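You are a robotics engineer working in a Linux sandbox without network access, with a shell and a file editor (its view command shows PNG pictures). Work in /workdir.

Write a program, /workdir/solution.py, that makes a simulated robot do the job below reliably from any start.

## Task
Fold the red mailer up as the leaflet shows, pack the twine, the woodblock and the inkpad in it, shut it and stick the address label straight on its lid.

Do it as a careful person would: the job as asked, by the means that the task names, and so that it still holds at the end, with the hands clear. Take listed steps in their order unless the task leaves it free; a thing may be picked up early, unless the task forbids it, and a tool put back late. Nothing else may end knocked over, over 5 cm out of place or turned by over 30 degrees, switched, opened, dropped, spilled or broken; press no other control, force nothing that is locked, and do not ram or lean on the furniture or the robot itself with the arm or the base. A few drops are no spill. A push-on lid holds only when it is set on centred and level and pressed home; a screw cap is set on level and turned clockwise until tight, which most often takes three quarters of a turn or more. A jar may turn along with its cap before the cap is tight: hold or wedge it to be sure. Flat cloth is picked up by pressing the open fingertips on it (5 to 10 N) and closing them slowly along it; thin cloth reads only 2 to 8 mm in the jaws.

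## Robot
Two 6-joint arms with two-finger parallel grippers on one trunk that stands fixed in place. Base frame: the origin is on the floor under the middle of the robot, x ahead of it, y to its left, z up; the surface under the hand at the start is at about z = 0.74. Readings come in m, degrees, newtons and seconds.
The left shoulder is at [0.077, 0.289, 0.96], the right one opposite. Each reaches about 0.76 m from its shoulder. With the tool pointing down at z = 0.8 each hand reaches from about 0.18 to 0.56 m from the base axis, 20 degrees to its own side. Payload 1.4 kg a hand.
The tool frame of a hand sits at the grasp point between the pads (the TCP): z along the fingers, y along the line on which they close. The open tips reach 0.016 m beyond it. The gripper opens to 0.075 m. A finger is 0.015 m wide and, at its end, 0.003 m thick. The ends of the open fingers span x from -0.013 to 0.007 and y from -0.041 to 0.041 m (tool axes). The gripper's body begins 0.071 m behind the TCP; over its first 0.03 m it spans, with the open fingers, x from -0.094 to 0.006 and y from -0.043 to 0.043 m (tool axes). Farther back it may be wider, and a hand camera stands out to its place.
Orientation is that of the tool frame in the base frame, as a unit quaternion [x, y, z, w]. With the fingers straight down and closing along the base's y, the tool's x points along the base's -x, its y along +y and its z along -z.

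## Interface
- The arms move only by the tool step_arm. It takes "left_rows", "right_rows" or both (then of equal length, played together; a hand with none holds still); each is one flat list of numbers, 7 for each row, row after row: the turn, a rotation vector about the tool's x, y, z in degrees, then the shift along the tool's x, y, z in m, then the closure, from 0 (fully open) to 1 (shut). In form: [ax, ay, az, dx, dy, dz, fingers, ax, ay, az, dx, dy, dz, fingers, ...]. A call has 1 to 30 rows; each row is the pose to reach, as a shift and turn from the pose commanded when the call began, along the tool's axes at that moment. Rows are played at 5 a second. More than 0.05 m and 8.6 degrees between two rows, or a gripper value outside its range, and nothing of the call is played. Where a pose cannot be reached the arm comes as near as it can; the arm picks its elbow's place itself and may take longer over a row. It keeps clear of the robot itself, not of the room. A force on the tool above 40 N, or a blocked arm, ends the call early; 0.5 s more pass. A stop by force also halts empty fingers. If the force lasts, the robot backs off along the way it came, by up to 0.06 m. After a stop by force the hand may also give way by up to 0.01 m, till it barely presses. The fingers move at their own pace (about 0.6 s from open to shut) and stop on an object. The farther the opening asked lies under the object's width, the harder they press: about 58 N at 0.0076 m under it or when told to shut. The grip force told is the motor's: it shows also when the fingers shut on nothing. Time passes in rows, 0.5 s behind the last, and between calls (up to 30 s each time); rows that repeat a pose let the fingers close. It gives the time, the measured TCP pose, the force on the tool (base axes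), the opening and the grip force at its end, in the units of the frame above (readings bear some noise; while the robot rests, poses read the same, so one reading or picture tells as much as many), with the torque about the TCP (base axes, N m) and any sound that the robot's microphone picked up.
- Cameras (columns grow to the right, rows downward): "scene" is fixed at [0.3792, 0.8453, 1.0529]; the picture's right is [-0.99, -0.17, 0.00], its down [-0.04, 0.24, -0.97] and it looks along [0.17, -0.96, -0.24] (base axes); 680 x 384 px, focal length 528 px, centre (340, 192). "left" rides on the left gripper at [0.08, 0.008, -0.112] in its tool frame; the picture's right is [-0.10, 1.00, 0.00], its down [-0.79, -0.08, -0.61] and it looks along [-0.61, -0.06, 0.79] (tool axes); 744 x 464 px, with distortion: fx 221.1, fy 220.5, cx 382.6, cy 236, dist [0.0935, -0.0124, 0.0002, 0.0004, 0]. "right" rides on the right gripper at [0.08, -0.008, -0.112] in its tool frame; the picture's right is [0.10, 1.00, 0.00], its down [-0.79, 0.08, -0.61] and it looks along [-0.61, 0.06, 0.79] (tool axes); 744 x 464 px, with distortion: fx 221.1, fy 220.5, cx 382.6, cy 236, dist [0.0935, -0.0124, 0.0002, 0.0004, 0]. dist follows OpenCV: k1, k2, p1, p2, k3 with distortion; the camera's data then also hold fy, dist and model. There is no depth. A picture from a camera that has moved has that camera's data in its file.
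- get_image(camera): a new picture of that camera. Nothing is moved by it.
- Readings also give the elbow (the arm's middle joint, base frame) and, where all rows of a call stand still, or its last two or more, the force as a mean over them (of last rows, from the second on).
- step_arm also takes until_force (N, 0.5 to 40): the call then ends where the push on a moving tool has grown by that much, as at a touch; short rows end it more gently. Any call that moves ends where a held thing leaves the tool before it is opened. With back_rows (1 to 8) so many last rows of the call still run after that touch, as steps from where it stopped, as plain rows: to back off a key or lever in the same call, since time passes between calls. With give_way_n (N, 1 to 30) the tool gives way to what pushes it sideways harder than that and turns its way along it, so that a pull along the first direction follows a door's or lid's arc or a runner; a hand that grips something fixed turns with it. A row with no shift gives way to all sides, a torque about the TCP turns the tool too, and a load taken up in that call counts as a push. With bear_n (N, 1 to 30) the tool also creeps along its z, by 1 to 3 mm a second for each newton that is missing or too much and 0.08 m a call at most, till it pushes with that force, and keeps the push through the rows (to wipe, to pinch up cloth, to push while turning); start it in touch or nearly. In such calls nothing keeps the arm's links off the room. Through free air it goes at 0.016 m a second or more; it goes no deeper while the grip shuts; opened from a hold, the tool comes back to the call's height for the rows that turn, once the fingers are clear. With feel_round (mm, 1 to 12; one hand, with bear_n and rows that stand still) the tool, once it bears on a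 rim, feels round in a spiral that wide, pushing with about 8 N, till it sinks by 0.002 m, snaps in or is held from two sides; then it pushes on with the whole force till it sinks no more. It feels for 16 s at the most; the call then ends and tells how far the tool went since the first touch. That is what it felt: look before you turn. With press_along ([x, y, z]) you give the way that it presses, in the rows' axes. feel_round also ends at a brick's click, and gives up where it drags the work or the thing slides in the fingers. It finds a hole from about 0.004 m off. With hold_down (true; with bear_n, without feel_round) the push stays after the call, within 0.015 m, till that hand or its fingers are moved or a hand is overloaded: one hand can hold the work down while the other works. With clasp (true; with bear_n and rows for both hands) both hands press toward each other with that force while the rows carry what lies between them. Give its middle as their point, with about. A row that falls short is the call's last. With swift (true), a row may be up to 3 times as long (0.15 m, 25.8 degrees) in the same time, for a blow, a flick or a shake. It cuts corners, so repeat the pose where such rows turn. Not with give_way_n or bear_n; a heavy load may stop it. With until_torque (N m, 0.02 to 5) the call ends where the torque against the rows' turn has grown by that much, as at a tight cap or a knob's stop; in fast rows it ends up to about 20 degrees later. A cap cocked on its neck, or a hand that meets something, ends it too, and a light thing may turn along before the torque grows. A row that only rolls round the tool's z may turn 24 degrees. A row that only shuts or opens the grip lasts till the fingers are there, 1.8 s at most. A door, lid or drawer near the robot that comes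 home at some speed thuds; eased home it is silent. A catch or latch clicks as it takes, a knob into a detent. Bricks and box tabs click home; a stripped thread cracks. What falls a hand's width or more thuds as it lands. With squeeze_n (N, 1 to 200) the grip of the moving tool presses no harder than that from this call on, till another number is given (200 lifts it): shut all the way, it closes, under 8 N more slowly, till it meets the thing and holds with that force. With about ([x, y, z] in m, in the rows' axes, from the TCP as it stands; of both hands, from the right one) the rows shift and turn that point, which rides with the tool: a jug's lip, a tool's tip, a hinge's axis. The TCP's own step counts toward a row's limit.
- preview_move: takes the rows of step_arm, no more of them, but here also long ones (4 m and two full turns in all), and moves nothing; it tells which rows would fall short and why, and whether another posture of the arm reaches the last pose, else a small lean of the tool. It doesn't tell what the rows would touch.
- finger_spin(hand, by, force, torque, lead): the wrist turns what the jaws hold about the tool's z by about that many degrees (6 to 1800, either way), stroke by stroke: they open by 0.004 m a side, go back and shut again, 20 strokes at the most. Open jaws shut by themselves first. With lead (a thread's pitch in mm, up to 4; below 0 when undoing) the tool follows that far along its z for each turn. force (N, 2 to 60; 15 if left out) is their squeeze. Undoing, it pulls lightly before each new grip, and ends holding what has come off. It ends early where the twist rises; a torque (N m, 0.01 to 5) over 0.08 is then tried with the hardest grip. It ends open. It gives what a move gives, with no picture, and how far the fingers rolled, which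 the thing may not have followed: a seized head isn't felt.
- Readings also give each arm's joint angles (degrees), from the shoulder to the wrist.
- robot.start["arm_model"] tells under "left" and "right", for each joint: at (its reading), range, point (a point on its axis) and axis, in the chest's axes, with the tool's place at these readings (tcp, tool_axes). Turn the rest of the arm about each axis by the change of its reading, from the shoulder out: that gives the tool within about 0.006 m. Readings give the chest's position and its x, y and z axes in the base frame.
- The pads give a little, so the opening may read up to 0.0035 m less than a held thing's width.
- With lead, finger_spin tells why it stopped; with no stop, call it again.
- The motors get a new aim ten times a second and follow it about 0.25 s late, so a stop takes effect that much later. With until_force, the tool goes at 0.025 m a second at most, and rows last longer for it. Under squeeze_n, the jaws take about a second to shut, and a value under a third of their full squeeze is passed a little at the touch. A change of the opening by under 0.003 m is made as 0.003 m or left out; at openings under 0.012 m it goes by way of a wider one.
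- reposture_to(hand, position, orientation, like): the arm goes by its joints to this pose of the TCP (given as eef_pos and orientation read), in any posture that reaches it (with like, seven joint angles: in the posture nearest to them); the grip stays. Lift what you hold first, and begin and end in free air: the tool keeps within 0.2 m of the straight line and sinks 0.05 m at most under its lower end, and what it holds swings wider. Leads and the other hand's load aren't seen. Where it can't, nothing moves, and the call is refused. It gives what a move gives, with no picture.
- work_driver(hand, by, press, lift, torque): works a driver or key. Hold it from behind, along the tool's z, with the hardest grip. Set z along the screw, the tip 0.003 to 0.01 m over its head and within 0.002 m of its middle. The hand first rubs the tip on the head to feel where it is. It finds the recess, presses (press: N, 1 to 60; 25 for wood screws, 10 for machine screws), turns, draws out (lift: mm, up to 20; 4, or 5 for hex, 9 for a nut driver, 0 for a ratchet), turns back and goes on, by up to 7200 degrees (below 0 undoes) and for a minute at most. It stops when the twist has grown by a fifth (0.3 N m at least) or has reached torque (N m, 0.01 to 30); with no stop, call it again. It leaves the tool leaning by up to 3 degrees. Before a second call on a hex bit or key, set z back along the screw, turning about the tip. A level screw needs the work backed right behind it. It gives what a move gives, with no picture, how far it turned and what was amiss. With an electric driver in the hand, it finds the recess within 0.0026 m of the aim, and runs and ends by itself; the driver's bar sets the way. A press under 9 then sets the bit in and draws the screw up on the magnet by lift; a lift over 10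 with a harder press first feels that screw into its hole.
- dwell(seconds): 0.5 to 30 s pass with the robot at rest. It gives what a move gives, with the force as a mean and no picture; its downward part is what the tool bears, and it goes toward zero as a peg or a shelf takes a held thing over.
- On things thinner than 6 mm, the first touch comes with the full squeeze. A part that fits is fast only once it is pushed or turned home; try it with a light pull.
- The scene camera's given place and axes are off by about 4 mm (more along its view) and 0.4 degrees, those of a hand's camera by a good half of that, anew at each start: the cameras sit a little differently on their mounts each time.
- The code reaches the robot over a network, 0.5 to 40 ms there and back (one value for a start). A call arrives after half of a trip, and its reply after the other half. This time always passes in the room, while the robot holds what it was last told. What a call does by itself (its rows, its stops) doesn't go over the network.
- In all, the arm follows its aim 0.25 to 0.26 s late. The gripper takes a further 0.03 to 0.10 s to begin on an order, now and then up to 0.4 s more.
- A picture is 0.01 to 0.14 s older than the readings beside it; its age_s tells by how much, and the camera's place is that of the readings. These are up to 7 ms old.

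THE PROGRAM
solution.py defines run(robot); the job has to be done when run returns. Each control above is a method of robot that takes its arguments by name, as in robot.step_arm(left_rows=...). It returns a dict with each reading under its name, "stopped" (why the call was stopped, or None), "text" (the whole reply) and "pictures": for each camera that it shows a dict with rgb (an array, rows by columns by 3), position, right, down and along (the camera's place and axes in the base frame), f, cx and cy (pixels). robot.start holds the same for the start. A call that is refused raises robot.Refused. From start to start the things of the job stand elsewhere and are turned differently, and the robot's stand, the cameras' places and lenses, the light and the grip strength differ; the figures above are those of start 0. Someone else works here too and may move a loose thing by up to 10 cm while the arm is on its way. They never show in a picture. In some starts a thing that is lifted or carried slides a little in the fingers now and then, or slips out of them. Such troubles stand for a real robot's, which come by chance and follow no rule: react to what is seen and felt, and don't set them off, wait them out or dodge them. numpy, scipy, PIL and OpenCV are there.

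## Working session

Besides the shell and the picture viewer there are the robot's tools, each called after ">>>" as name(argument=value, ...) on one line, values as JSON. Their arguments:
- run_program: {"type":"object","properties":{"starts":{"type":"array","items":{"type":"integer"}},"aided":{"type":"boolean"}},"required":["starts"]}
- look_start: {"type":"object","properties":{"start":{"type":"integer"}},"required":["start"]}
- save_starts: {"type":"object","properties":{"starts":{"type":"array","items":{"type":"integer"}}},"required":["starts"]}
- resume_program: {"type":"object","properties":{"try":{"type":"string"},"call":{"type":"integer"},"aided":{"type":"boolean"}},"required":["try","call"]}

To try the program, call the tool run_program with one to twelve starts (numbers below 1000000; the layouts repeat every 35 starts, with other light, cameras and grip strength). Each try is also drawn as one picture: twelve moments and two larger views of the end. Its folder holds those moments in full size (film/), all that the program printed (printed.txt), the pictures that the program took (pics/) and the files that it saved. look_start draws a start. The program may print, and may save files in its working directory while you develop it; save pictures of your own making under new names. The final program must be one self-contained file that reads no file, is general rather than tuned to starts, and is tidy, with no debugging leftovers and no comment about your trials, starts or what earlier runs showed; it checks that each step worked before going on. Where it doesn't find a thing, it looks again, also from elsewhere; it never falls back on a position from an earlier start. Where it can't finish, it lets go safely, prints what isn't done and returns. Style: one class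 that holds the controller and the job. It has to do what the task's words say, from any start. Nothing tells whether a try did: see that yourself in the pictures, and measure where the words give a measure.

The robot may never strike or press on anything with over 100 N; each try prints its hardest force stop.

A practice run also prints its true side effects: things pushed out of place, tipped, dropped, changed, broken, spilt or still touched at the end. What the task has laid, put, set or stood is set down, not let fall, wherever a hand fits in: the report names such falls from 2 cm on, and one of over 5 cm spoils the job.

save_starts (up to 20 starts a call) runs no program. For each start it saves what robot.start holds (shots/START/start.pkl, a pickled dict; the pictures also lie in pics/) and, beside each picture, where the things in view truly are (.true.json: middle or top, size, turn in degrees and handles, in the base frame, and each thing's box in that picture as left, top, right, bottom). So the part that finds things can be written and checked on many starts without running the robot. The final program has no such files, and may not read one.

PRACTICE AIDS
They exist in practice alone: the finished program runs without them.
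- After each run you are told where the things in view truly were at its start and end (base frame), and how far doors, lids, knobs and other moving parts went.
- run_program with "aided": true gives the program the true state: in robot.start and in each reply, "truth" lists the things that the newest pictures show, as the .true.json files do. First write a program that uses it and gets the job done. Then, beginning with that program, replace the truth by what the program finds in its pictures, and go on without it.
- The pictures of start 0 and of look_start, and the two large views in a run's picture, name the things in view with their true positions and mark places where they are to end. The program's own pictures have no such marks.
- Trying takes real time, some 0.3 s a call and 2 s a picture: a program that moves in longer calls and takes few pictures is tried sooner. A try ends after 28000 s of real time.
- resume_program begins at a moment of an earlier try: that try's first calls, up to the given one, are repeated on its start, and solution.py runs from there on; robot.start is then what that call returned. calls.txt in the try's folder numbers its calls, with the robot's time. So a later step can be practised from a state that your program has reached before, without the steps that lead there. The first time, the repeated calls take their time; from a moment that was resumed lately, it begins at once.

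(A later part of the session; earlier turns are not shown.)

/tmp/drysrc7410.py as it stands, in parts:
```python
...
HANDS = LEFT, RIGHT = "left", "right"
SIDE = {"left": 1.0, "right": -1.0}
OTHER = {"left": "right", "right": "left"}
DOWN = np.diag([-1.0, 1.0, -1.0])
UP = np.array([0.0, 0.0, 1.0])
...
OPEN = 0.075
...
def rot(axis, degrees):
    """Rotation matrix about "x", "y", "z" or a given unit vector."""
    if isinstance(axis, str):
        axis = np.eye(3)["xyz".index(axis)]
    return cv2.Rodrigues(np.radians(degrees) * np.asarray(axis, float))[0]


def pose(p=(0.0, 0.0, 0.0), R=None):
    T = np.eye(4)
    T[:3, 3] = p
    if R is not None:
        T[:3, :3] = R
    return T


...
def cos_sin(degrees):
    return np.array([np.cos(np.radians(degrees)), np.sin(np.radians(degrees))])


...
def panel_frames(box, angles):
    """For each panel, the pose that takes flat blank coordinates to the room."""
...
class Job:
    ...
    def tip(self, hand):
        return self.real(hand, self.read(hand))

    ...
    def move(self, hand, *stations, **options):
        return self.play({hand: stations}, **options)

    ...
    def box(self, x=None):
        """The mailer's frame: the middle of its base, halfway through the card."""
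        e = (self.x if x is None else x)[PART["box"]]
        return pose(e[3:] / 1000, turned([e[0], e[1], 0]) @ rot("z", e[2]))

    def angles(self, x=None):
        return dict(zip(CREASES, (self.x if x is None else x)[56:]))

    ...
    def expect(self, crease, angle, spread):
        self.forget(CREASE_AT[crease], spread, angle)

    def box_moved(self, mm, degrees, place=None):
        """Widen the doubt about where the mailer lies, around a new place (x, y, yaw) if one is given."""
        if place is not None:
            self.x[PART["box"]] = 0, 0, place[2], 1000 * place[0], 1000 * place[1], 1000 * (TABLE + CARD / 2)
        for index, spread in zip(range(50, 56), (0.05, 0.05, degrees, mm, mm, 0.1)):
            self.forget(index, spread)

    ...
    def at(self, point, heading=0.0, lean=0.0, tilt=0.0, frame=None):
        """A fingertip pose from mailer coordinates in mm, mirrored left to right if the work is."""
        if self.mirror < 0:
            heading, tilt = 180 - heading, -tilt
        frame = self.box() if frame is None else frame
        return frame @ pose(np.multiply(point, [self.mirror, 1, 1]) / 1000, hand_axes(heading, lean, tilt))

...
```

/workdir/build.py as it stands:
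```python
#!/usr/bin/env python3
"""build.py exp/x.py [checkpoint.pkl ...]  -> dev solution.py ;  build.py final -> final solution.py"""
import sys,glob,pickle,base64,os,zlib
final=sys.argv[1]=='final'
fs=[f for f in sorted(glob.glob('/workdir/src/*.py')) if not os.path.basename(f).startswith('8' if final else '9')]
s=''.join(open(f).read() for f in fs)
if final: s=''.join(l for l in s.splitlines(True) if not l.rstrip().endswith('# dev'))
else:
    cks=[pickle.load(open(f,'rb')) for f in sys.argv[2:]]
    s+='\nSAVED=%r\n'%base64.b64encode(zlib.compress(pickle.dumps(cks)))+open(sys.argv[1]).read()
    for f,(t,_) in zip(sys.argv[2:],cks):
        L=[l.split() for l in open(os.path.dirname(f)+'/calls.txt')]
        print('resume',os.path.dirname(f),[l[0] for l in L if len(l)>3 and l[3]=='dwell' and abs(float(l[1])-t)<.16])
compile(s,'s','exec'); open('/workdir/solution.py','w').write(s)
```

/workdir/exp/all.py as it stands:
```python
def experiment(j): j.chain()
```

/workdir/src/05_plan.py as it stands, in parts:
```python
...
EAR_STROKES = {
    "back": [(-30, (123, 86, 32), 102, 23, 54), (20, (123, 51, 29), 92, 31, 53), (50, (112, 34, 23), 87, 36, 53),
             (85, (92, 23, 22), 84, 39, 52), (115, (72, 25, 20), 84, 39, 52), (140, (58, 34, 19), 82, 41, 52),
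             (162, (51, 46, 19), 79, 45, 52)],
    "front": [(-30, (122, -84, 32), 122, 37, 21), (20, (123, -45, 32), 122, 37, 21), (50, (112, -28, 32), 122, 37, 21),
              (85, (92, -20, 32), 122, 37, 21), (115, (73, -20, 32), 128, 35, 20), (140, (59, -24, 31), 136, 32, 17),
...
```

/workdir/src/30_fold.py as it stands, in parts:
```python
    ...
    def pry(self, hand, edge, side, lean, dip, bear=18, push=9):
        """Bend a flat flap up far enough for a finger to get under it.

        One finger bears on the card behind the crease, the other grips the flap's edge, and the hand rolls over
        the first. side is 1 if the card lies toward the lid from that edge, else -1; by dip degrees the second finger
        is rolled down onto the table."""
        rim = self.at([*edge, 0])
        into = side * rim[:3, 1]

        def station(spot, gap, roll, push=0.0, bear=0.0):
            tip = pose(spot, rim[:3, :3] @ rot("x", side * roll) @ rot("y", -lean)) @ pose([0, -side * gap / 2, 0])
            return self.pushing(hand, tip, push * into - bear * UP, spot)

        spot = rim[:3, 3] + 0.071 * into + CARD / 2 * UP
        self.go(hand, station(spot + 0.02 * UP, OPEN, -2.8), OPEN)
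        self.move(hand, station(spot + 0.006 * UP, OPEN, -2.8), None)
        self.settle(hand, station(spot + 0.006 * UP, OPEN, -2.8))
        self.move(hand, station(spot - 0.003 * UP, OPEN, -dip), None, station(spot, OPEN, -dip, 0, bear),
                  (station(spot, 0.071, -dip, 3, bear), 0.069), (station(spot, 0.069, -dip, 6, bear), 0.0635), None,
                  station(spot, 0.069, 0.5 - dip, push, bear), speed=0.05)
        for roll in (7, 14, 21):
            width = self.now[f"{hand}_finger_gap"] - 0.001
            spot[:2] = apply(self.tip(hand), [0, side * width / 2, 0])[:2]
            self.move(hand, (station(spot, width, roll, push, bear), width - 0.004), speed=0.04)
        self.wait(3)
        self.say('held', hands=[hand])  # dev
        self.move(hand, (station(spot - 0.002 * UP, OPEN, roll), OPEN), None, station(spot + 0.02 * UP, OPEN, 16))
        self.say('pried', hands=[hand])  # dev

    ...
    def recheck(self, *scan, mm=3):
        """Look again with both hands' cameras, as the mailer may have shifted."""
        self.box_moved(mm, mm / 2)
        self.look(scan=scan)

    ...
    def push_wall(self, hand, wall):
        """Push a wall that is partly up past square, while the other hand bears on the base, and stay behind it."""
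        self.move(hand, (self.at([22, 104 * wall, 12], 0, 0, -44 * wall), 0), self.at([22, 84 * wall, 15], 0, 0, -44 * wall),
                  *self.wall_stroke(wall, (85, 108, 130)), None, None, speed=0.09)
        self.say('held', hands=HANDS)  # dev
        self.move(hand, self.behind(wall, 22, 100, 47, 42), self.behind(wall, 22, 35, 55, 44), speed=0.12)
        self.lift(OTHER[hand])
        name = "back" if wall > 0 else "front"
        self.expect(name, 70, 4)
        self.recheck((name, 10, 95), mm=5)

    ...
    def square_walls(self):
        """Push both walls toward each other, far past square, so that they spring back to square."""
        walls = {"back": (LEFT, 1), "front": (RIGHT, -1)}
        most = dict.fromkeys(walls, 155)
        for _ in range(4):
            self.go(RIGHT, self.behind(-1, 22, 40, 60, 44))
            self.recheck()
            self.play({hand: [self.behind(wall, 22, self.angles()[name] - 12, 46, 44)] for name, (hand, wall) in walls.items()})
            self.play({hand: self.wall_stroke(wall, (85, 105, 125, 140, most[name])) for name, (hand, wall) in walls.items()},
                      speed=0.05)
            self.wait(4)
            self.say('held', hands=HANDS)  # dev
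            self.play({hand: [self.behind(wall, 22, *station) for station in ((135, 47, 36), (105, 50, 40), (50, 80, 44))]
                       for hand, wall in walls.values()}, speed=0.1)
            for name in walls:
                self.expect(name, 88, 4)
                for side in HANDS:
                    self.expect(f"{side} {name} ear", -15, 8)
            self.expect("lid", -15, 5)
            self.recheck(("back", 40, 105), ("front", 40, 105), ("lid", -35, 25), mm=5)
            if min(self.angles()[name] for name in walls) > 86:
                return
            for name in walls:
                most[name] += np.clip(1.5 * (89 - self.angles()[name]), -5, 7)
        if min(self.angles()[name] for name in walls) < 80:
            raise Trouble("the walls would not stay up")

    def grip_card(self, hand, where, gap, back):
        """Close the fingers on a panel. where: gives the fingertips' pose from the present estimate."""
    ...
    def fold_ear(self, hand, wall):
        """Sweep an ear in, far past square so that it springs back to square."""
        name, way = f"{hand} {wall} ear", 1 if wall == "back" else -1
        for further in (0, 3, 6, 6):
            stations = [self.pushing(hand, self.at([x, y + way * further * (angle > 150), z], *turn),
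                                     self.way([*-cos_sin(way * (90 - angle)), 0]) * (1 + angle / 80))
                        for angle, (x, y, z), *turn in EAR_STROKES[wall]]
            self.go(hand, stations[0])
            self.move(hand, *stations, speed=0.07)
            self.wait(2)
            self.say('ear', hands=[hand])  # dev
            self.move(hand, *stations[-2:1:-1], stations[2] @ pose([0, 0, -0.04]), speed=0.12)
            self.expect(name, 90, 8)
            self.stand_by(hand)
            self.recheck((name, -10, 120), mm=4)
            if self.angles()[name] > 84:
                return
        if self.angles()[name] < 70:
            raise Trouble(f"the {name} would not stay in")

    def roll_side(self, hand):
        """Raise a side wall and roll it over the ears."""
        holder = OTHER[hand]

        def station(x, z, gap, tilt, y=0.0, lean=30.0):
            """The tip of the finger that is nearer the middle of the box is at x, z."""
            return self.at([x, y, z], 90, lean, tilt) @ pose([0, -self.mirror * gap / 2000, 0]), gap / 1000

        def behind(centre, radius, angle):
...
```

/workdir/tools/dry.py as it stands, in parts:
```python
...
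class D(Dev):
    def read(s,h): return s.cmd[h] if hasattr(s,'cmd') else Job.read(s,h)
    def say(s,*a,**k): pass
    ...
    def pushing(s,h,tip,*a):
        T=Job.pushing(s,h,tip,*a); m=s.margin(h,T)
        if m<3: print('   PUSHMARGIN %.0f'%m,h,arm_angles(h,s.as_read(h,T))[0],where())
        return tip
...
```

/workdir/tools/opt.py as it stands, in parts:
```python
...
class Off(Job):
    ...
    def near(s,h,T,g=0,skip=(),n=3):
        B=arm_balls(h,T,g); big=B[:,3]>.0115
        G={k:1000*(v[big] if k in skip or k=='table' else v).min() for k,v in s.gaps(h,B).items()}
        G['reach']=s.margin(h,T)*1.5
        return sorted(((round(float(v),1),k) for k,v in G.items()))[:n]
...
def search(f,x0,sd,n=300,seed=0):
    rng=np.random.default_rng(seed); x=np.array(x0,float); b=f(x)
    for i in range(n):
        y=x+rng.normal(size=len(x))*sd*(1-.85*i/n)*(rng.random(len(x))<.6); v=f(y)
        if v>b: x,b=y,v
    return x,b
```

```bash
cd /workdir && cat > tools/from.sh <<'EOF'
#!/bin/bash
# from.sh stage [run glob] : logs from a stage on
cd /workdir; N=${2:-$(ls -d runs/* | sort | tail -1 | cut -c6-8)*}
for R in runs/$N; do echo "## $R"; if grep -q "===== $1 " $R/log.txt; then sed -n "/===== $1 /,\$p" $R/log.txt; else tail -n 14 $R/log.txt; fi | sed 's/  */ /g; s/\[ /[/g; s/<[a-z_<]*//' | cut -c1-260; done
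EOF
chmod +x tools/from.sh; tools/from.sh 2
```

```text
## runs/053_start18
[130] ===== 2 raise the front wall real 154
[150] held: |r [29 -72 9] F[-1 -8 18] g50.3/0
[151] pried: |r [29 -86 31] F[-1 0 -0] g74.9/0
[154] look#37 raise_front err [-2 2 1] front 1/0
[174] held: |r [29 -72 9] F[0 -7 17] g50.3/0
[176] pried: |r [29 -86 31] F[3 2 -1] g74.9/0
[179] look#43 raise_front err [-3 3 1] front 1/0
[199] held: front 25 |box [430 -39 4 0] |r [30 -76 11] F[1 -10 18] g56.9/9
[200] pried: front 8 |r [30 -86 31] F[4 3 -0] g74.9/0
[204] look#49 raise_front err [-2 2 -0] front 9/8
[214] under: |r [22 -93 11] F[3 -3 1] g28.5/0
[217] lifted: front 71 |r [22 -56 52] F[-3 -3 -2] g28.9/2
[218] look#55 raise_front err [-3 2 -0] front 32/34
[222] held: front 126 |l [21 29 -4] F[-1 1 20] g0.0/34 |r [22 -32 32] F[1 -4 0] g0.0/40
[225] look#57 push_wall err [-4 2 -0] front 65/64
[227] ===== 3 raise the back wall real 300
[249] held: front 64 tuck 26 |l [-36 242 8] F[-1 10 11] g51.1/4
[251] pried: tuck 9 |l [-36 252 32] F[3 -2 -1] g74.9/0
[254] look#63 raise_back err [-4 3 -0] tuck 9/9
[257] under: |l [-0 254 10] F[3 1 -1] g28.1/0
[260] grip: back 11 lid 11 tuck 20 |l [1 241 75] F[-2 -1 0] g2.0/57
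[263] up: back 94 lid 5 tuck -18 |box [426 -37 7 0] |l [-4 36 201] F[-1 4 -1] g2.0/57 |r [8 -15 -2] F[-0 -2 19] g0.0/40
[267] look#65 lift_lid err [-3 4 0] back 40/41 lid 2/1
[274] held: back 125 lid -16 |box [427 -40 5 0] |l [23 23 38] F[-1 4 4] g0.0/42 |r [10 -20 -2] F[1 -3 20] g0.0/40
[276] look#67 push_wall err [-2 2 0] back 54/63 lid 1/-14
[279] ===== 4 square both walls real 368
[283] look#69 square_walls err [-2 2 -0] back 54/63 lid -1/-14
[292] held: front 146 back 148 lid -29 tuck 0 Lfe -22 Lbe -27 Rfe -22 Rbe -27 |box [431 -38 4 0] |l [20 19 21] F[3 9 14] g0.0/42 |r [19 -13 24] F[1 -6 12] g0.0/40
[294] look#71 square_walls err [-5 3 -0] front 85/84 back 82/80 lid -17/-15
[306] held: front 150 back 152 lid -36 Lfe -34 Lbe -40 Rfe -34 Rbe -40 |l [20 14 19] F[1 9 18] g0.0/42 |r [21 -11 21] F[3 -6 16] g0.0/40
[308] look#75 square_walls err [-5 2 0] front 90/88 back 87/86 lid -16/-15
[311] ===== 5 fold the right side real 408
[329] grip: front 92 back 85 lid -15 Lfe -13 Lbe -17 Rfe -13 |l [-51 -58 25] F[-2 3 -0] g2.3/57
[348] ear: front 90 back 71 Rbe 163 |box [436 13 -80 0] |r [53 52 24] F[1 -1 2] g0.0/40
[354] look#81 fold_ear err [-5 2 1] Rbe 92/91
[365] ear: Rfe 161 Rbe 91 |r [51 -38 32] F[1 -1 2] g0.0/40
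[369] look#83 fold_ear err [-4 2 0] Rfe 91/90
[374] tipped: front 92 back 73 Louter 7 |box [435 14 -80 8] 
[376] under: front 90 Louter 1 Rfe 90 Router 13 Rtop 8 Rinner 8 |box [436 14 -80 0] |r [193 -24 29] F[3 2 -1] g0.0/40
[381] r180: Rbe 101 Router 90 Rtop 63 Rinner 26 |r [68 1 57] F[2 -1 4] g56.9/0
[384] r246: Rfe 95 Rbe 93 Rtop 38 Rinner 104 |r [75 7 33] F[1 -8 24] g30.4/15
[386] squeezed: back 74 Rfe 90 Rbe 90 Rtop 37 Rinner 116 |r [81 7 32] F[1 -10 27] g20.3/52
 !![387] stopped in row 3 (right hand): the force on the tool passed its limit at 48 N ; seat
[387] stroked: Rtop 39 |r [80 9 34] F[2 -6 15] g19.5/47
[392] holding: back 78 Rtop 54 Rinner 124 |r [85 6 26] F[2 -5 27] g8.2/57
[393] ===== 6 fold the left side real 524
[405] look#85 fold_side err [-1 -7 -2] back 72/81
[405] REACH left [7 90 15 60 32 2] -10.434781788102862 rows_to
[405] EXC Trouble('the left arm cannot reach that far') ['fold_side: self.fold_ear(hand, wall)', 'fold_ear: self.go(hand, stations[0])', 'go: if self.move(hand, *[(tip, gap) for tip in self.route(hand, ']
[405] END real 548: front 89 back 81 Lfe -14 Rfe 90 Rbe 90 Router 90 Rtop 58 Rinner 122 |box [462 -16 -101 7] 
 rel twi [-311 -28 9] 104 t0 woo [-231 -201 9] 178 t0 ink [-260 43 9] 11 t0 add [393 132 75] 36 t0
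## runs/053_start25
[150] ===== 2 raise the front wall real 192
[171] held: |r [28 -75 9] F[-1 -7 16] g49.6/0
[172] pried: |r [26 -89 31] F[3 2 -2] g74.7/0
[176] look#44 raise_front err [-0 -3 1] front 0/0
[196] held: front 24 |r [28 -79 11] F[2 -9 18] g52.5/16
[198] pried: front 8 |r [27 -89 31] F[4 3 -2] g74.5/0
[202] look#50 raise_front err [-0 -3 -0] front 8/8
[212] under: |r [22 -94 12] F[6 -4 2] g27.8/0
[215] lifted: front 72 |r [21 -56 52] F[1 -5 -1] g28.1/2
[216] look#56 raise_front err [-1 -3 -1] front 35/35
[220] held: front 127 |l [19 27 -2] F[-0 1 19] g0.0/45 |r [21 -31 33] F[0 -4 2] g0.0/45
[223] look#58 push_wall err [-2 -3 -0] front 65/64
[225] ===== 3 raise the back wall real 306
[249] held: front 64 |box [425 -12 5 0] |l [-37 231 8] F[-1 8 13] g46.2/0
[250] pried: |l [-38 247 32] F[-4 1 0] g75.0/0
[254] look#64 raise_back err [-2 -2 -0] tuck 1/0
[274] held: |l [-36 236 9] F[-1 8 13] g52.2/0
[276] pried: |l [-38 248 32] F[4 -3 -1] g75.0/0
[279] look#70 raise_back err [-2 -2 -0] tuck 1/0
[300] held: tuck 26 |l [-37 241 9] F[-1 10 10] g51.3/5
[301] pried: tuck 9 |l [-39 252 33] F[5 -3 -2] g74.7/0
[304] look#76 raise_back err [-2 -2 -0] tuck 9/9
[307] under: |l [-2 254 11] F[-1 2 -1] g27.8/0
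[310] grip: back 10 lid 11 tuck 21 |l [0 241 74] F[-4 -1 1] g1.9/59
[314] up: back 95 lid 5 tuck -19 |l [-2 35 201] F[-1 4 2] g2.1/59 |r [9 -15 -2] F[0 -0 19] g0.0/45
[318] look#78 lift_lid err [-1 -2 -0] back 41/41 lid 2/1
[324] held: back 125 lid -19 |box [424 -16 3 0] |l [21 24 38] F[-1 4 2] g0.0/44 |r [10 -18 -2] F[-0 -3 20] g0.0/46
[327] look#80 push_wall err [-1 -3 -0] back 54/66 lid 1/-17
[329] ===== 4 square both walls real 430
[333] look#82 square_walls err [-1 -3 -1] back 53/65 lid -0/-17
[343] held: front 144 back 150 lid -30 tuck -0 Lbe -33 Rfe -17 Rbe -33 |box [426 -10 2 0] |l [18 20 23] F[2 10 16] g0.0/43 |r [20 -17 21] F[-0 -7 11] g0.0/46
[346] look#84 square_walls err [-3 -2 0] front 83/83 back 82/81 lid -20/-19 Lfe -15/-4 Rfe -15/-4
[349] look#86 square_walls err [-3 -2 -0] Lfe -15/-4 Rfe -15/-4
[358] held: front 150 back 158 lid -43 Lbe -61 Rfe -32 Rbe -61 |box [427 -3 2 0] |l [19 14 17] F[1 8 16] g0.0/43 |r [19 -11 20] F[0 -7 15] g0.0/46
[360] look#88 square_walls err [-3 -3 0] front 88/88 back 89/89 lid -19/-19 Lbe -16/-28
[364] ===== 5 fold the right side real 473
[381] grip: front 92 back 87 lid -19 Lfe -12 Lbe -28 Rfe -12 |l [-52 -57 26] F[-1 1 0] g2.2/59
[400] ear: back 73 Rbe -29 |box [431 89 -79 1] |r [52 51 25] F[0 1 -1] g0.0/45
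[417] ear: front 90 back 78 |r [51 53 25] F[-0 -1 2] g0.0/45
[433] ear: Rbe -28 |r [52 56 26] F[-0 -1 2] g0.0/45
[449] ear: |r [52 57 26] F[0 -1 1] g0.0/45
[454] EXC Trouble('the right back ear would not stay in') ['fold_right: self.seated = {RIGHT: self.fold_side(RIGHT, ([-50, -56.5, 23', 'fold_side: self.fold_ear(hand, wall)', 'fold_ear: raise Trouble(f"the {name} would not stay in")']
[454] END real 636: front 90 back 77 Lfe -12 Lbe -27 Rfe -12 
 rel twi [-287 -41 9] 57 t0 woo [-160 143 9] -10 t0 ink [-236 104 9] -17 t0 add [443 -105 75] 5 t0
## runs/053_start3
[167] ===== 2 raise the front wall real 208
[188] held: front 25 |r [29 -79 11] F[1 -9 17] g55.6/9
[189] pried: front 9 |r [29 -89 30] F[6 4 -2] g74.5/0
[192] look#42 raise_front err [1 -3 -0] front 9/9
[202] under: |r [22 -94 11] F[2 -2 -0] g28.2/1
[204] lifted: front 74 |r [21 -56 53] F[3 -5 -2] g28.3/2
[206] look#48 raise_front err [1 -4 -0] front 33/35
[210] held: front 128 |l [18 26 -3] F[1 1 18] g0.0/33 |r [21 -31 32] F[-2 -5 2] g0.0/42
[213] look#50 push_wall err [1 -5 -0] front 65/64
[215] ===== 3 raise the back wall real 283
[238] held: front 64 tuck 26 |l [-36 241 9] F[2 9 10] g52.0/6
[239] pried: tuck 10 |l [-37 252 31] F[-0 -0 -2] g75.0/0
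[242] look#56 raise_back err [1 -2 -0] tuck 10/10
[245] under: |l [-0 254 10] F[0 1 1] g27.9/1
[248] grip: back 10 lid 11 tuck 21 |l [1 241 74] F[-2 -1 0] g1.9/57
[252] up: back 95 lid 5 tuck -19 |box [425 -32 5 0] |l [-2 35 201] F[-1 4 1] g2.1/57 |r [9 -16 -2] F[0 -1 20] g0.0/41
[256] look#58 lift_lid err [0 -4 -0] back 40/42 lid 4/1
[263] held: back 127 lid -19 |box [425 -35 3 0] |l [25 22 40] F[0 2 4] g0.0/44 |r [10 -18 -2] F[1 -2 21] g0.0/42
[265] look#60 push_wall err [2 -3 -0] back 54/66 lid 3/-16
[268] ===== 4 square both walls real 355
[271] look#62 square_walls err [2 -3 -1] back 54/65 lid 1/-16
[281] held: front 146 back 148 lid -30 tuck 0 Lbe -28 Rfe -22 Rbe -28 |box [427 -32 2 0] |l [18 19 21] F[2 9 16] g0.0/44 |r [21 -14 24] F[1 -4 12] g0.0/42
[283] look#64 square_walls err [0 -3 0] front 84/84 back 81/80 lid -18/-17
[295] held: front 151 back 152 lid -37 Lbe -43 Rfe -37 Rbe -43 |box [427 -29 2 0] |l [18 15 19] F[2 8 18] g0.0/44 |r [21 -12 20] F[1 -6 16] g0.0/42
[297] look#68 square_walls err [-1 -4 0] front 90/89 back 87/86 lid -18/-17
[300] ===== 5 fold the right side real 396
[318] grip: front 92 back 85 lid -17 Lfe -15 Lbe -18 Rfe -15 |l [-52 -58 26] F[-2 2 -0] g2.1/57
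[337] ear: front 90 back 72 Rbe 163 |box [449 33 -80 0] |r [53 51 23] F[1 -0 0] g0.0/42
[343] look#74 fold_ear err [-1 -4 0] Rbe 91/91
[354] ear: Rfe 163 Rbe 91 |r [51 -38 31] F[1 -0 1] g0.0/42
[358] look#76 fold_ear err [-0 -4 -0] Rfe 91/91
[362] tipped: front 92 back 74 Louter 7 |box [449 34 -80 8] 
[365] under: front 90 Louter 1 Rfe 91 Router 13 Rtop 8 Rinner 8 |box [449 33 -80 0] |r [193 -25 29] F[1 -1 -1] g0.0/42
[369] r180: Rbe 101 Router 90 Rtop 64 Rinner 26 |r [68 2 56] F[4 -3 3] g54.4/0
 !![374] stopped in row 1 (right hand): the held thing left the tool; roll_side
[374] r246: back 75 Rbe 92 Rtop 37 Rinner 107 |r [75 8 31] F[3 -6 18] g29.5/6
[376] squeezed: Rbe 90 Rtop 40 Rinner 118 |r [82 8 31] F[2 -8 23] g18.4/46
 !![377] stopped in row 3 (right hand): the force on the tool passed its limit at 41 N ; seat
[377] stroked: Rtop 44 |r [82 9 32] F[3 -8 14] g17.1/39
[381] holding: back 78 Rtop 54 Rinner 124 |r [86 8 26] F[2 -5 25] g8.4/47
[382] ===== 6 fold the left side real 506
[393] look#78 fold_side err [1 -14 -2] back 73/81
[403] ear: back 82 Lbe -26 Louter -2 Rtop 59 Rinner 120 |box [458 -13 -101 5] |l [-51 49 22] F[0 -1 2] g0.0/43
[409] look#80 fold_ear err [-0 -14 -1] back 72/82
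[419] ear: |box [459 -16 -101 5] |l [-52 51 22] F[-0 -3 2] g0.0/42
[425] look#82 fold_ear err [-1 -10 -1] back 72/82
[435] ear: |box [460 -19 -102 4] |l [-52 54 21] F[-2 -3 2] g0.0/42
[441] look#84 fold_ear err [-0 -8 -1] back 71/82
[451] ear: |box [461 -23 -102 3] |l [-52 55 23] F[-1 -3 3] g0.0/42
[456] look#86 fold_ear err [0 -9 -0] back 69/82
[456] EXC Trouble('the left back ear would not stay in') ['fold_left: seated[LEFT] = self.fold_side(LEFT, ([-85, 0, 22], 90, 30))', 'fold_side: self.fold_ear(hand, wall)', 'fold_ear: raise Trouble(f"the {name} would not stay in")']
[456] END real 642: front 90 back 82 Lfe -11 Rfe 90 Rbe 90 Router 90 Rtop 60 Rinner 119 
 rel twi [-218 -232 9] -171 t0 woo [-292 34 9] 13 t0 ink [-206 108 9] 162 t0 add [360 106 75] 4 t0
```

```bash
cd /workdir && python3 - <<'EOF'
from tools.opt import *
for hand,site in ((RIGHT,(.44,.0,-80)),(RIGHT,(.43,.09,-80)),(LEFT,(.44,-.04,-100))):
    j.mirror=-SIDE[hand]; j.box_moved(1,1,np.array(site)); j.put(OTHER[hand],pose([.3,-.4*SIDE[hand],1],DOWN))
    for c,a in (('back',86),('front',90),('lid',-18)): j.expect(c,a,1)
    for s in HANDS:
        for w in ('front','back'): j.expect(f'{s} {w} ear',-28,1)
    print(hand,site)
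    for st in [((123,86,32),102,23,54),((114,98,30),102,23,54),((114,98,30),112,23,54),((122,-84,32),122,37,21),((112,-96,32),122,37,21)]+[(s[1],*s[2:]) for s in EAR_STROKES['back'][1:]]:
        print(st,j.near(hand,j.at(*st),n=4))
def f(p,v=0):
    r=[]
    for hand,site in ((RIGHT,(.44,.0,-80)),(RIGHT,(.43,.09,-80)),(LEFT,(.44,-.04,-100))):
        j.mirror=-SIDE[hand]; j.box_moved(1,1,np.array(site)); j.put(OTHER[hand],pose([.3,-.4*SIDE[hand],1],DOWN))
        n=j.near(hand,j.at(p[:3],*p[3:]),n=4); r.append(n[0][0])
        if v: print(n)
    return min(r)-max(0,p[0]-116)-max(0,p[2]-34)-max(0,90-p[1])
x,b=search(f,[114,98,30,105,23,54],np.array([4,5,3,8,8,4]),300); print(x,b); f(x,1)
EOF
```

```text
right (0.44, 0.0, -80)
((123, 86, 32), 102, 23, 54) [(-7.2, 'right back ear'), (32.3, 'right wing'), (34.3, 'right outer'), (36.3, 'right inner')]
((114, 98, 30), 102, 23, 54) [(2.9, 'right back ear'), (31.2, 'right wing'), (37.9, 'table'), (40.9, 'back')]
((114, 98, 30), 112, 23, 54) [(-32.9, 'reach'), (6.4, 'right back ear'), (34.0, 'right wing'), (37.9, 'table')]
((122, -84, 32), 122, 37, 21) [(-4.1, 'right front ear'), (36.9, 'right outer'), (38.7, 'right inner'), (39.6, 'right top')]
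((112, -96, 32), 122, 37, 21) [(7.3, 'right front ear'), (42.0, 'front'), (44.9, 'right outer'), (45.9, 'base')]
((123, 51, 29), 92, 31, 53) [(21.3, 'right back ear'), (21.6, 'right outer'), (25.5, 'right top'), (26.7, 'right inner')]
((112, 34, 23), 87, 36, 53) [(15.4, 'right outer'), (19.1, 'right front ear'), (22.2, 'right top'), (25.5, 'right inner')]
((92, 23, 22), 84, 39, 52) [(14.3, 'right outer'), (16.5, 'base'), (28.1, 'table'), (28.3, 'right front ear')]
((72, 25, 20), 84, 39, 52) [(12.3, 'base'), (14.5, 'right outer'), (21.8, 'right front ear'), (22.8, 'front')]
((58, 34, 19), 82, 41, 52) [(11.2, 'base'), (12.4, 'right front ear'), (17.5, 'right outer'), (17.9, 'front')]
((51, 46, 19), 79, 45, 52) [(8.6, 'right front ear'), (9.3, 'back'), (11.0, 'base'), (11.6, 'front')]
right (0.43, 0.09, -80)
((123, 86, 32), 102, 23, 54) [(-7.2, 'right back ear'), (32.3, 'right wing'), (34.3, 'right outer'), (36.3, 'right inner')]
((114, 98, 30), 102, 23, 54) [(2.9, 'right back ear'), (31.2, 'right wing'), (37.9, 'table'), (40.9, 'back')]
((114, 98, 30), 112, 23, 54) [(-21.2, 'reach'), (6.4, 'right back ear'), (34.0, 'right wing'), (37.9, 'table')]
((122, -84, 32), 122, 37, 21) [(-4.1, 'right front ear'), (36.9, 'right outer'), (38.7, 'right inner'), (39.6, 'right top')]
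((112, -96, 32), 122, 37, 21) [(7.3, 'right front ear'), (42.0, 'front'), (44.9, 'right outer'), (45.9, 'base')]
((123, 51, 29), 92, 31, 53) [(21.3, 'right back ear'), (21.6, 'right outer'), (25.5, 'right top'), (26.7, 'right inner')]
((112, 34, 23), 87, 36, 53) [(15.4, 'right outer'), (19.1, 'right front ear'), (22.2, 'right top'), (25.5, 'right inner')]
((92, 23, 22), 84, 39, 52) [(14.3, 'right outer'), (16.5, 'base'), (28.1, 'table'), (28.3, 'right front ear')]
((72, 25, 20), 84, 39, 52) [(12.3, 'base'), (14.5, 'right outer'), (21.8, 'right front ear'), (22.8, 'front')]
((58, 34, 19), 82, 41, 52) [(11.2, 'base'), (12.4, 'right front ear'), (17.5, 'right outer'), (17.9, 'front')]
((51, 46, 19), 79, 45, 52) [(8.6, 'right front ear'), (9.3, 'back'), (11.0, 'base'), (11.6, 'front')]
left (0.44, -0.04, -100)
((123, 86, 32), 102, 23, 54) [(-7.2, 'left back ear'), (32.3, 'left wing'), (34.3, 'left outer'), (36.3, 'left inner')]
((114, 98, 30), 102, 23, 54) [(2.9, 'left back ear'), (31.2, 'left wing'), (37.9, 'table'), (40.9, 'back')]
((114, 98, 30), 112, 23, 54) [(-30.4, 'reach'), (6.4, 'left back ear'), (34.0, 'left wing'), (37.9, 'table')]
((122, -84, 32), 122, 37, 21) [(-4.1, 'left front ear'), (36.9, 'left outer'), (38.7, 'left inner'), (39.6, 'left top')]
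((112, -96, 32), 122, 37, 21) [(7.3, 'left front ear'), (42.0, 'front'), (44.9, 'left outer'), (45.9, 'base')]
((123, 51, 29), 92, 31, 53) [(21.3, 'left back ear'), (21.6, 'left outer'), (25.5, 'left top'), (26.7, 'left inner')]
((112, 34, 23), 87, 36, 53) [(15.4, 'left outer'), (19.1, 'left front ear'), (22.2, 'left top'), (25.5, 'left inner')]
((92, 23, 22), 84, 39, 52) [(14.3, 'left outer'), (16.5, 'base'), (28.1, 'table'), (28.3, 'left front ear')]
((72, 25, 20), 84, 39, 52) [(12.3, 'base'), (14.5, 'left outer'), (21.8, 'left front ear'), (22.8, 'front')]
((58, 34, 19), 82, 41, 52) [(11.2, 'base'), (12.4, 'left front ear'), (17.5, 'left outer'), (17.9, 'front')]
((51, 46, 19), 79, 45, 52) [(8.6, 'left front ear'), (9.3, 'back'), (11.0, 'base'), (11.6, 'front')]
[108.7 153.5  34.  109.4  39.2  54.4] 38.68480268144154
[(38.7, 'table'), (39.5, 'right wing'), (40.2, 'reach'), (40.4, 'right inner')]
[(38.7, 'table'), (39.5, 'right wing'), (40.4, 'right inner'), (41.4, 'reach')]
[(38.7, 'reach'), (38.7, 'table'), (39.5, 'left wing'), (40.4, 'left inner')]
```

```bash
cd /workdir && python3 - <<'EOF'
p='/workdir/src/05_plan.py'; s=open(p).read()
s=s.replace("(-30, (123, 86, 32), 102, 23, 54)","(-55, (114, 106, 30), 104, 31, 54)").replace("(-30, (122, -84, 32), 122, 37, 21)","(-55, (113, -102, 32), 122, 37, 21)")
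open(p,'w').write(s)
p='/workdir/src/30_fold.py'; s=open(p).read()
s=s.replace("spot = rim[:3, 3] + 0.071 * into","spot = rim[:3, 3] + 0.067 * into")
s=s.replace('''None, station(spot, OPEN, -dip, 0, bear),
                  (station(spot, 0.071, -dip, 3, bear), 0.069), (station(spot, 0.069, -dip, 6, bear), 0.0635), None,
                  station(spot, 0.069, 0.5 - dip, push, bear), speed=0.05)
''','''None, station(spot, OPEN, -dip, 0, bear), speed=0.05)
        self.say('landed', hands=[hand])  # dev
        self.move(hand, (station(spot, 0.067, -dip, 3, bear), 0.065), (station(spot, 0.065, -dip, 6, bear), 0.0595), None,
                  station(spot, 0.065, 0.5 - dip, push, bear), speed=0.05)
        self.say('closed', hands=[hand])  # dev
''')
s=s.replace('''        self.expect(name, 70, 4)
        self.recheck((name, 10, 95), mm=5)''','''        self.expect(name, 65, 4)
        self.recheck((name, 10, 95), *[("lid", -30, 25)] * (wall > 0), mm=5)''')
s=s.replace("most = dict.fromkeys(walls, 155)","most = dict.fromkeys(walls, 162)").replace("for name in walls) > 86:","for name in walls) > 83.5:").replace("np.clip(1.5 * (89 - self.angles()[name]), -5, 7)","np.clip(87 - self.angles()[name], -5, 7)")
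s=s.replace("self.recheck((name, -10, 120), mm=4)","self.recheck((name, -40, 120), (wall, 60, 100), mm=4)")
a=s.index('    def roll_side(self, hand):')
s=s[:a]+'''    def straighten_back(self, hand):
        """Draw the back wall, which gives way while its ear is folded, upright again by that ear."""
        def on_ear(angle, ear):
            wall = panel_frames(self.box(), {"back": angle})["back"] @ pose([0, 0.0565, 0], rot("x", -90))
            return self.at([*[85, 0] + 36 * cos_sin(-ear), 24], 90, 36, 0, wall)

        self.grip_card(hand, lambda: on_ear(self.angles()["back"], self.angles()[f"{hand} back ear"]), 0.036, 0.05)
        self.move(hand, on_ear(88, 92), self.pushing(hand, on_ear(94, 92), -3 * UP), None, speed=0.04)
        self.say('upright', hands=[hand])  # dev
        self.move(hand, (None, 0.03), None, self.tip(hand) @ pose([0, 0, -0.06]), speed=0.12)
        self.expect("back", 87, 2)
        self.say('free')  # dev

'''+s[a:]
s=s.replace('''            self.fold_ear(hand, wall)
        self.roll_side(hand)''','''            self.fold_ear(hand, wall)
        if not self.seated:
            self.straighten_back(hand)
        self.roll_side(hand)''')
open(p,'w').write(s)
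EOF
V=1 python3 tools/dry.py 1 6 25 3 2>&1 | cut -c1-200 | grep -v "aside\|push_wall\|square_w"; python3 build.py exp/all.py runs/053_start{18,3,25}/ck_05.pkl
```

```text
## layout 25
[8] site [430 -15 6] 0.024
[8] site [440 75 -75] 0.018
[8] site [440 -40 -100] 0.025
[8] site [440 -30 -100] 0.017
   CLOSE[40] l {'arm': -6} m43 slide<lay_ready<<modul
== done 1 lay the blank ready cpu 7 sim 56
== done 2 raise the front wall cpu 1 sim 91
== done 3 raise the back wall cpu 3 sim 131
== done 4 square both walls cpu 1 sim 143
   CLOSE[157] l {'lid': -29, 'tuck': -28, 'left wing': -25} m51 shift<fold_side<fold_r
== done 5 fold the right side cpu 7 sim 220
[276] seated {'right': True, 'left': True}
== done 6 fold the left side cpu 2 sim 283
## layout 3
[6] site [430 -30 6] 0.025
[6] site [440 45 -80] 0.021
[6] site [440 -40 -100] 0.025
[6] site [440 -30 -100] 0.017
   CLOSE[72] r {'arm': -10} m39 slide<lay_ready<<modul
== done 1 lay the blank ready cpu 8 sim 81
== done 2 raise the front wall cpu 1 sim 115
== done 3 raise the back wall cpu 3 sim 156
== done 4 square both walls cpu 1 sim 168
   CLOSE[181] l {'lid': -31, 'tuck': -27, 'left wing': -22} m45 shift<fold_side<fold_r
== done 5 fold the right side cpu 8 sim 244
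[300] seated {'right': True, 'left': True}
== done 6 fold the left side cpu 2 sim 307
resume runs/053_start18 ['209']
resume runs/053_start3 ['190']
resume runs/053_start25 ['248']
```

>>> resume_program(try="runs/053_start18", call=209, aided=true)

```text
start 18: the program ran to its end; ended at 675 s after 221 calls; force stops 1, the hardest at 42 N; side effects: none; picture: runs/054_start18/film.png
truly, at the start (base frame, m): red mailer middle [0.412, -0.105, 0.741], turned -5.0 degrees; twine middle [0.256, 0.166, 0.749], turned -22.0 degrees; red mailer inside top [0.412, -0.101, 0.743], turned -5.0 degrees; woodblock middle [0.309, 0.249, 0.749], turned 77.0 degrees; inkpad middle [0.532, 0.226, 0.749], turned -88.0 degrees; address label middle [0.517, -0.427, 0.815], turned -65.0 degrees; red mailer left lid wing middle [0.328, 0.073, 0.741], turned to 0.0 degrees (shut 90.0, open 0.0); red mailer left front ear middle [0.296, -0.18, 0.741], turned to -0.0 degrees (shut 90.0, open 0.0); red mailer front wall middle [0.405, -0.19, 0.741], turned to 0.0 degrees (shut 90.0, open 0.0); red mailer lid middle [0.425, 0.064, 0.741], turned to -0.0 degrees (shut 90.0, open 0.0); red mailer left back ear middle [0.309, -0.012, 0.741], turned to 0.0 degrees (shut 90.0, open 0.0); red mailer left outer wall middle [0.295, -0.095, 0.741], turned to -0.0 degrees (shut 90.0, open 0.0); red mailer tuck flap middle [0.432, 0.144, 0.741], turned to -0.0 degrees (shut 90.0, open 0.0); red mailer left wall top middle [0.262, -0.093, 0.741], turned to 0.0 degrees (shut 90.0, open 0.0); red mailer left inner wall middle [0.231, -0.09, 0.741], turned to 0.0 degrees (shut 90.0, open 0.0); red mailer back wall middle [0.419, -0.019, 0.741], turned to -0.0 degrees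 (shut 90.0, open 0.0)
truly, at the end (base frame, m): red mailer middle [0.32, -0.007, 0.741], turned 36.0 degrees; twine middle [0.322, 0.023, 0.752], turned -177.0 degrees; red mailer inside top [0.317, -0.003, 0.743], turned 36.0 degrees; woodblock middle [0.31, -0.048, 0.752], turned 126.0 degrees; inkpad middle [0.351, -0.024, 0.752], turned 35.0 degrees; address label middle [0.517, -0.427, 0.815], turned -65.0 degrees; red mailer right lid wing middle [0.358, 0.109, 0.853], turned to 0.0 degrees (shut 90.0, open 0.0); red mailer right wall top middle [0.389, 0.043, 0.8], turned to 85.4 degrees (shut 90.0, open 0.0); red mailer right outer wall middle [0.392, 0.045, 0.771], turned to 89.5 degrees (shut 90.0, open 0.0); red mailer right inner wall middle [0.386, 0.041, 0.772], turned to 93.9 degrees (shut 90.0, open 0.0); red mailer lid middle [0.278, 0.052, 0.852], turned to -16.0 degrees (shut 90.0, open 0.0); red mailer tuck flap middle [0.265, 0.07, 0.929], turned to -2.1 degrees (shut 90.0, open 0.0); red mailer front wall middle [0.352, -0.052, 0.77], turned to 90.6 degrees (shut 90.0, open 0.0); red mailer back wall middle [0.287, 0.039, 0.771], turned to 89.9 degrees (shut 90.0, open 0.0); leaflet middle [0.76, -0.072, 0.873], turned -83.0 degrees; red mailer left wall top middle [0.25, -0.056, 0.8], turned to 82.4 degrees (shut 90.0, open 0.0)
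truly, parts that move: red mailer left lid wing turns from 90 (shut) to 0 (open) degrees: 0 at the start, 0 to 2 on the way, 1.4 at the end; red mailer left front ear turns from 90 (shut) to 0 (open) degrees: -0 at the start, -22.4 to 160.8 on the way, 89.5 at the end; red mailer front wall turns from 90 (shut) to 0 (open) degrees: 0 at the start, 0 to 150.3 on the way, 90.6 at the end; red mailer lid turns from 90 (shut) to 0 (open) degrees: -0 at the start, -35.8 to 11.1 on the way, -16 at the end; red mailer left back ear turns from 90 (shut) to 0 (open) degrees: 0 at the start, -40.3 to 172 on the way, 89.5 at the end; red mailer left outer wall turns from 90 (shut) to 0 (open) degrees: -0 at the start, -0 to 90.5 on the way, 89.6 at the end; red mailer tuck flap turns from 90 (shut) to 0 (open) degrees: -0 at the start, -17.5 to 25.7 on the way, -2.1 at the end; red mailer left wall top turns from 90 (shut) to 0 (open) degrees: 0 at the start, 0 to 99.1 on the way, 82.4 at the end
```

```bash
cd /workdir && tools/from.sh 5
```

```text
## runs/054_start18
[311] ===== 5 fold the right side real 0
[328] grip: front 92 back 85 lid -15 Lfe -13 Lbe -17 Rfe -13 |l [-51 -58 25] F[-1 1 0] g2.0/57
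[348] ear: front 90 back 71 Rbe 162 |box [435 14 -80 0] |r [53 51 23] F[2 -2 2] g0.0/40
[354] look#81 fold_ear err [-4 1 1] back 72/71 Rbe 92/90
[365] ear: Rfe 161 Rbe 90 |r [51 -38 32] F[2 -1 1] g0.0/40
[369] look#83 fold_ear err [-4 2 1] front 90/90 Rfe 91/90
[375] grip: Rfe 90 |r [84 29 35] F[1 -3 0] g2.0/57
[377] upright: back 92 |r [85 17 22] F[-1 1 7] g2.0/57
[379] free: 
[385] tipped: back 86 Louter 7 |box [436 15 -79 8] 
[388] under: Louter 1 Router 13 Rtop 8 Rinner 7 |box [436 14 -80 0] |r [193 -25 30] F[2 2 -0] g0.0/43
[392] r180: Router 90 Rtop 77 Rinner 12 |r [66 3 57] F[3 -3 1] g54.2/0
[395] r246: Rtop 99 Rinner 53 |r [75 6 26] F[-1 0 4] g27.3/1
[397] squeezed: Rtop 72 Rinner 99 |r [80 6 25] F[6 -7 13] g13.3/56
 !![398] heard: click, click seat
[398] stroked: Rtop 86 Rinner 95 |r [85 8 18] F[2 -7 21] g9.4/16
[402] holding: |r [84 -2 20] F[-1 4 5] g8.6/57
[403] ===== 6 fold the left side real 161
[426] ear: back 88 Lbe 172 |box [444 -42 -100 0] |l [-52 49 22] F[-1 -1 0] g0.0/42
[431] look#89 fold_ear err [-4 1 -0] back 89/88
[443] ear: Lfe 161 Lbe 96 |l [-51 -40 31] F[-1 -1 1] g0.0/42
[447] look#91 fold_ear err [-4 1 0] front 89/90 Lfe 90/90
[451] tipped: |box [444 -44 -100 7] 
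[454] under: Louter 13 Ltop 8 Linner 7 |box [443 -45 -100 1] |l [-193 -26 29] F[-1 2 -1] g0.0/42
[458] r180: Lfe 90 Louter 90 Ltop 76 Linner 12 |l [-68 1 56] F[-3 -4 2] g54.6/0
[462] r246: Lbe 94 Ltop 99 Linner 52 |l [-74 5 26] F[-0 0 4] g27.7/1
[464] squeezed: Lbe 90 Ltop 70 Linner 110 |box [444 -48 -100 0] |l [-83 6 25] F[1 -1 10] g9.0/15
 !![465] heard: click, click seat
[465] stroked: Ltop 81 Linner 100 |l [-83 7 20] F[-1 -7 23] g9.4/17
[469] holding: Ltop 82 Linner 98 |l [-84 -1 20] F[-2 -3 4] g8.6/57
[469] seated {'right': True, 'left': True}
[479] ===== 7 pack the twine real 291
[486] seen twine 0.73 [490 296] err [-4 1] 0 z749 tilt0
[486] pack twine ease 0.064 320
[488] seen twine 0.85 [488 299] err [-6 4] 0 z749 tilt0
[491] gripped: |l [-343 -8 7] F[-1 2 1] g45.2/55
[492] lifted: |l [-343 -10 41] F[1 0 -2] g45.2/55
[502] down: |l [18 24 9] F[3 2 4] g45.2/55
[506] seen twine 0.79 [462 -66] err [-2 2] 0 z752 tilt0
[508] ===== 8 pack the woodblock real 330
[512] seen woodblock 0.81 [303 249] err [-6 0] 0 z749 tilt0
[512] pack woodblock ease 0.044 0
[516] seen woodblock 0.78 [304 249] err [-5 -0] 0 z749 tilt0
[520] gripped: |l [-265 -186 6] F[-1 -1 1] g34.7/56
[520] lifted: |l [-264 -186 40] F[-0 1 -3] g34.7/57
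 !![528] stopped in row 4 (left hand): the force on the tool passed its limit at 42 N ; put_down
[528] down: |box [441 -46 -100 0] |l [-33 -31 47] F[2 3 -1] g35.1/57
[531] seen woodblock 0.73 [462 -67] err [44 -59] 81 z752 tilt0
[533] ===== 9 pack the inkpad real 366
[537] seen inkpad 0.87 [550 233] err [-4 2] 0 z749 tilt0
[537] pack inkpad ease 0.091 0
[539] seen inkpad 0.86 [550 234] err [-4 3] 0 z749 tilt0
[542] gripped: |l [-294 65 6] F[-0 0 1] g32.8/56
[543] lifted: |l [-293 63 39] F[-1 -0 -3] g32.8/56
[554] down: |box [446 -49 -99 0] |l [24 -21 10] F[-3 -4 14] g33.1/56
[559] seen inkpad 0.57 [474 -72] err [65 -8] 33 z752 tilt0
[563] seen inkpad 0.35 [429 54] err [20 118] -6 z752 tilt0
[565] seen inkpad 0.30 [358 365] err [-50 429] 3 z752 tilt0
[567] seen inkpad 0.49 [434 -15] err [25 49] 39 z752 tilt0
[570] seen inkpad 0.56 [480 20] err [72 84] 6 z752 tilt0
[572] seen inkpad 0.82 [403 -66] err [-6 -2] 0 z752 tilt0
[575] seen inkpad 0.69 [411 -65] err [2 -1] 16 z752 tilt0
[575] pack inkpad ease -0.005 0
[576] seen inkpad 0.75 [410 -64] err [1 -1] 10 z752 tilt0
[576] aside inkpad [290 -35] room 0.053 ease 0.001 0 12 -90
[598] seen inkpad 0.82 [403 -7] err [-5 -0] 0 z752 tilt0
[598] aside inkpad [300 25] room 0.052 ease 0.009 180 0 -90
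[600] seen inkpad 0.78 [404 -8] err [-4 -1] 2 z752 tilt0
[608] gripped: |box [448 3 -97 0] |l [-34 -45 7] F[0 -1 -1] g35.9/51
[609] lifted: |l [-33 -44 41] F[-1 -2 -4] g35.9/51
[614] down: |box [343 40 -90 0] |l [-48 -153 6] F[-3 -4 3] g35.9/51
[618] seen inkpad 0.78 [300 25] err [-5 -1] 0 z752 tilt0
[618] pack inkpad ease 0.044 270
[621] seen inkpad 0.89 [302 24] err [-4 -2] 1 z752 tilt0
[629] gripped: |l [-47 -151 7] F[1 1 1] g35.9/52
[630] lifted: |l [-47 -152 39] F[1 3 -2] g35.9/52
[633] look#125 pack err [-47 -1 -55] 
[639] down: back 90 |box [293 -28 26 2] |l [24 -24 9] F[1 2 4] g35.9/51
[643] look#127 packed err [-78 -3 -61] 
[643] seen inkpad 0.52 [309 7] err [-25 60] 31 z752 tilt0
[654] seen inkpad 0.58 [372 -115] err [8 -78] 1 z783 tilt19
[658] seen inkpad 0.30 [296 73] err [-57 98] 12 z752 tilt0
[661] seen inkpad 0.66 [349 -28] err [-2 -4] -3 z752 tilt0
[666] seen inkpad 0.67 [347 -24] err [-4 -0] -1 z752 tilt0
[671] seen inkpad 0.16 [764 380] err [413 404] 39 z752 tilt0
[674] seen inkpad 0.49 [370 55] err [19 79] -21 z752 tilt0
[674] EXC Trouble('the inkpad is not to be seen') ['>: *[(f"pack the {name}", lambda name=name: self.pack(name)) fo', 'pack: self.locate(name)', 'locate: raise Trouble(f"the {name} is not to be seen")']
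[674] END real 569: front 91 back 90 lid -16 tuck -2 Ltop 82 Router 90 Rtop 85 Rinner 94 |box [320 -7 36 0] 
 rel twi [19 23 12] 147 t0 woo [-32 -27 12] 90 t0 ink [15 -32 12] -1 t0 add [-87 -456 75] -101 t0
```

```bash
cd /workdir && for R in runs/053*; do echo $R; sed -n '/===== 1/,/===== 2/p' $R/log.txt | grep "!!\|lifted\|down" | sed 's/  */ /g' | cut -c1-120; done; cat > tools/items.py <<'EOF'
"""collect views that show items, with true places: from tools.items import *"""
import sys; sys.path.insert(0,'/workdir')
from tools.lk import *
EOF
python3 - <<'EOF'
import sys; sys.path.insert(0,'/workdir')
from tools.lk import *
R=Run('054_start18'); ns=[n for n,v in R.V.items() if 484<v['t']<560 and v['camera']=='left']; print(ns,[round(R.V[n]['t']) for n in ns])
ims=[cv2.imdecode(R.V[n]['jpg'],1)[0:300,190:570] for n in ns][:12]
cv2.imwrite('/tmp/o.jpg',np.vstack([np.hstack(ims[i:i+4]) for i in (0,4,8)]))
EOF
```

```text
runs/053_start18
[82] lifted: |l [-178 256 40] F[1 -0 -2] g45.2/55
[88] down: |l [49 406 6] F[-1 -0 6] g45.2/56
[102] lifted: |l [92 344 39] F[-2 -0 -1] g33.1/56
[106] down: |l [114 350 6] F[5 -1 5] g33.1/56
runs/053_start25
[81] lifted: |l [-222 -136 41] F[0 0 -2] g45.5/58
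[88] down: |l [-309 -209 7] F[2 -2 7] g45.5/58
[101] lifted: |l [-282 -18 40] F[-2 4 -1] g34.9/58
[107] down: |l [-294 13 7] F[0 0 2] g34.9/59
runs/053_start3
[79] lifted: |l [-330 23 41] F[0 1 -3] g34.9/57
[91] down: |l [-385 176 7] F[-0 0 4] g34.9/56
[103] lifted: |l [-262 -102 40] F[-0 0 -2] g45.4/56
[112] down: |l [-355 -99 6] F[1 -3 16] g45.4/56
[126] lifted: |l [-241 192 40] F[2 3 -1] g32.9/56
[130] down: |l [-285 235 6] F[-1 -2 4] g32.9/57
[96, 97, 98, 100, 102, 103, 104, 106, 108, 109, 110, 112] [486, 488, 497, 506, 512, 516, 524, 531, 537, 539, 548, 559]
```

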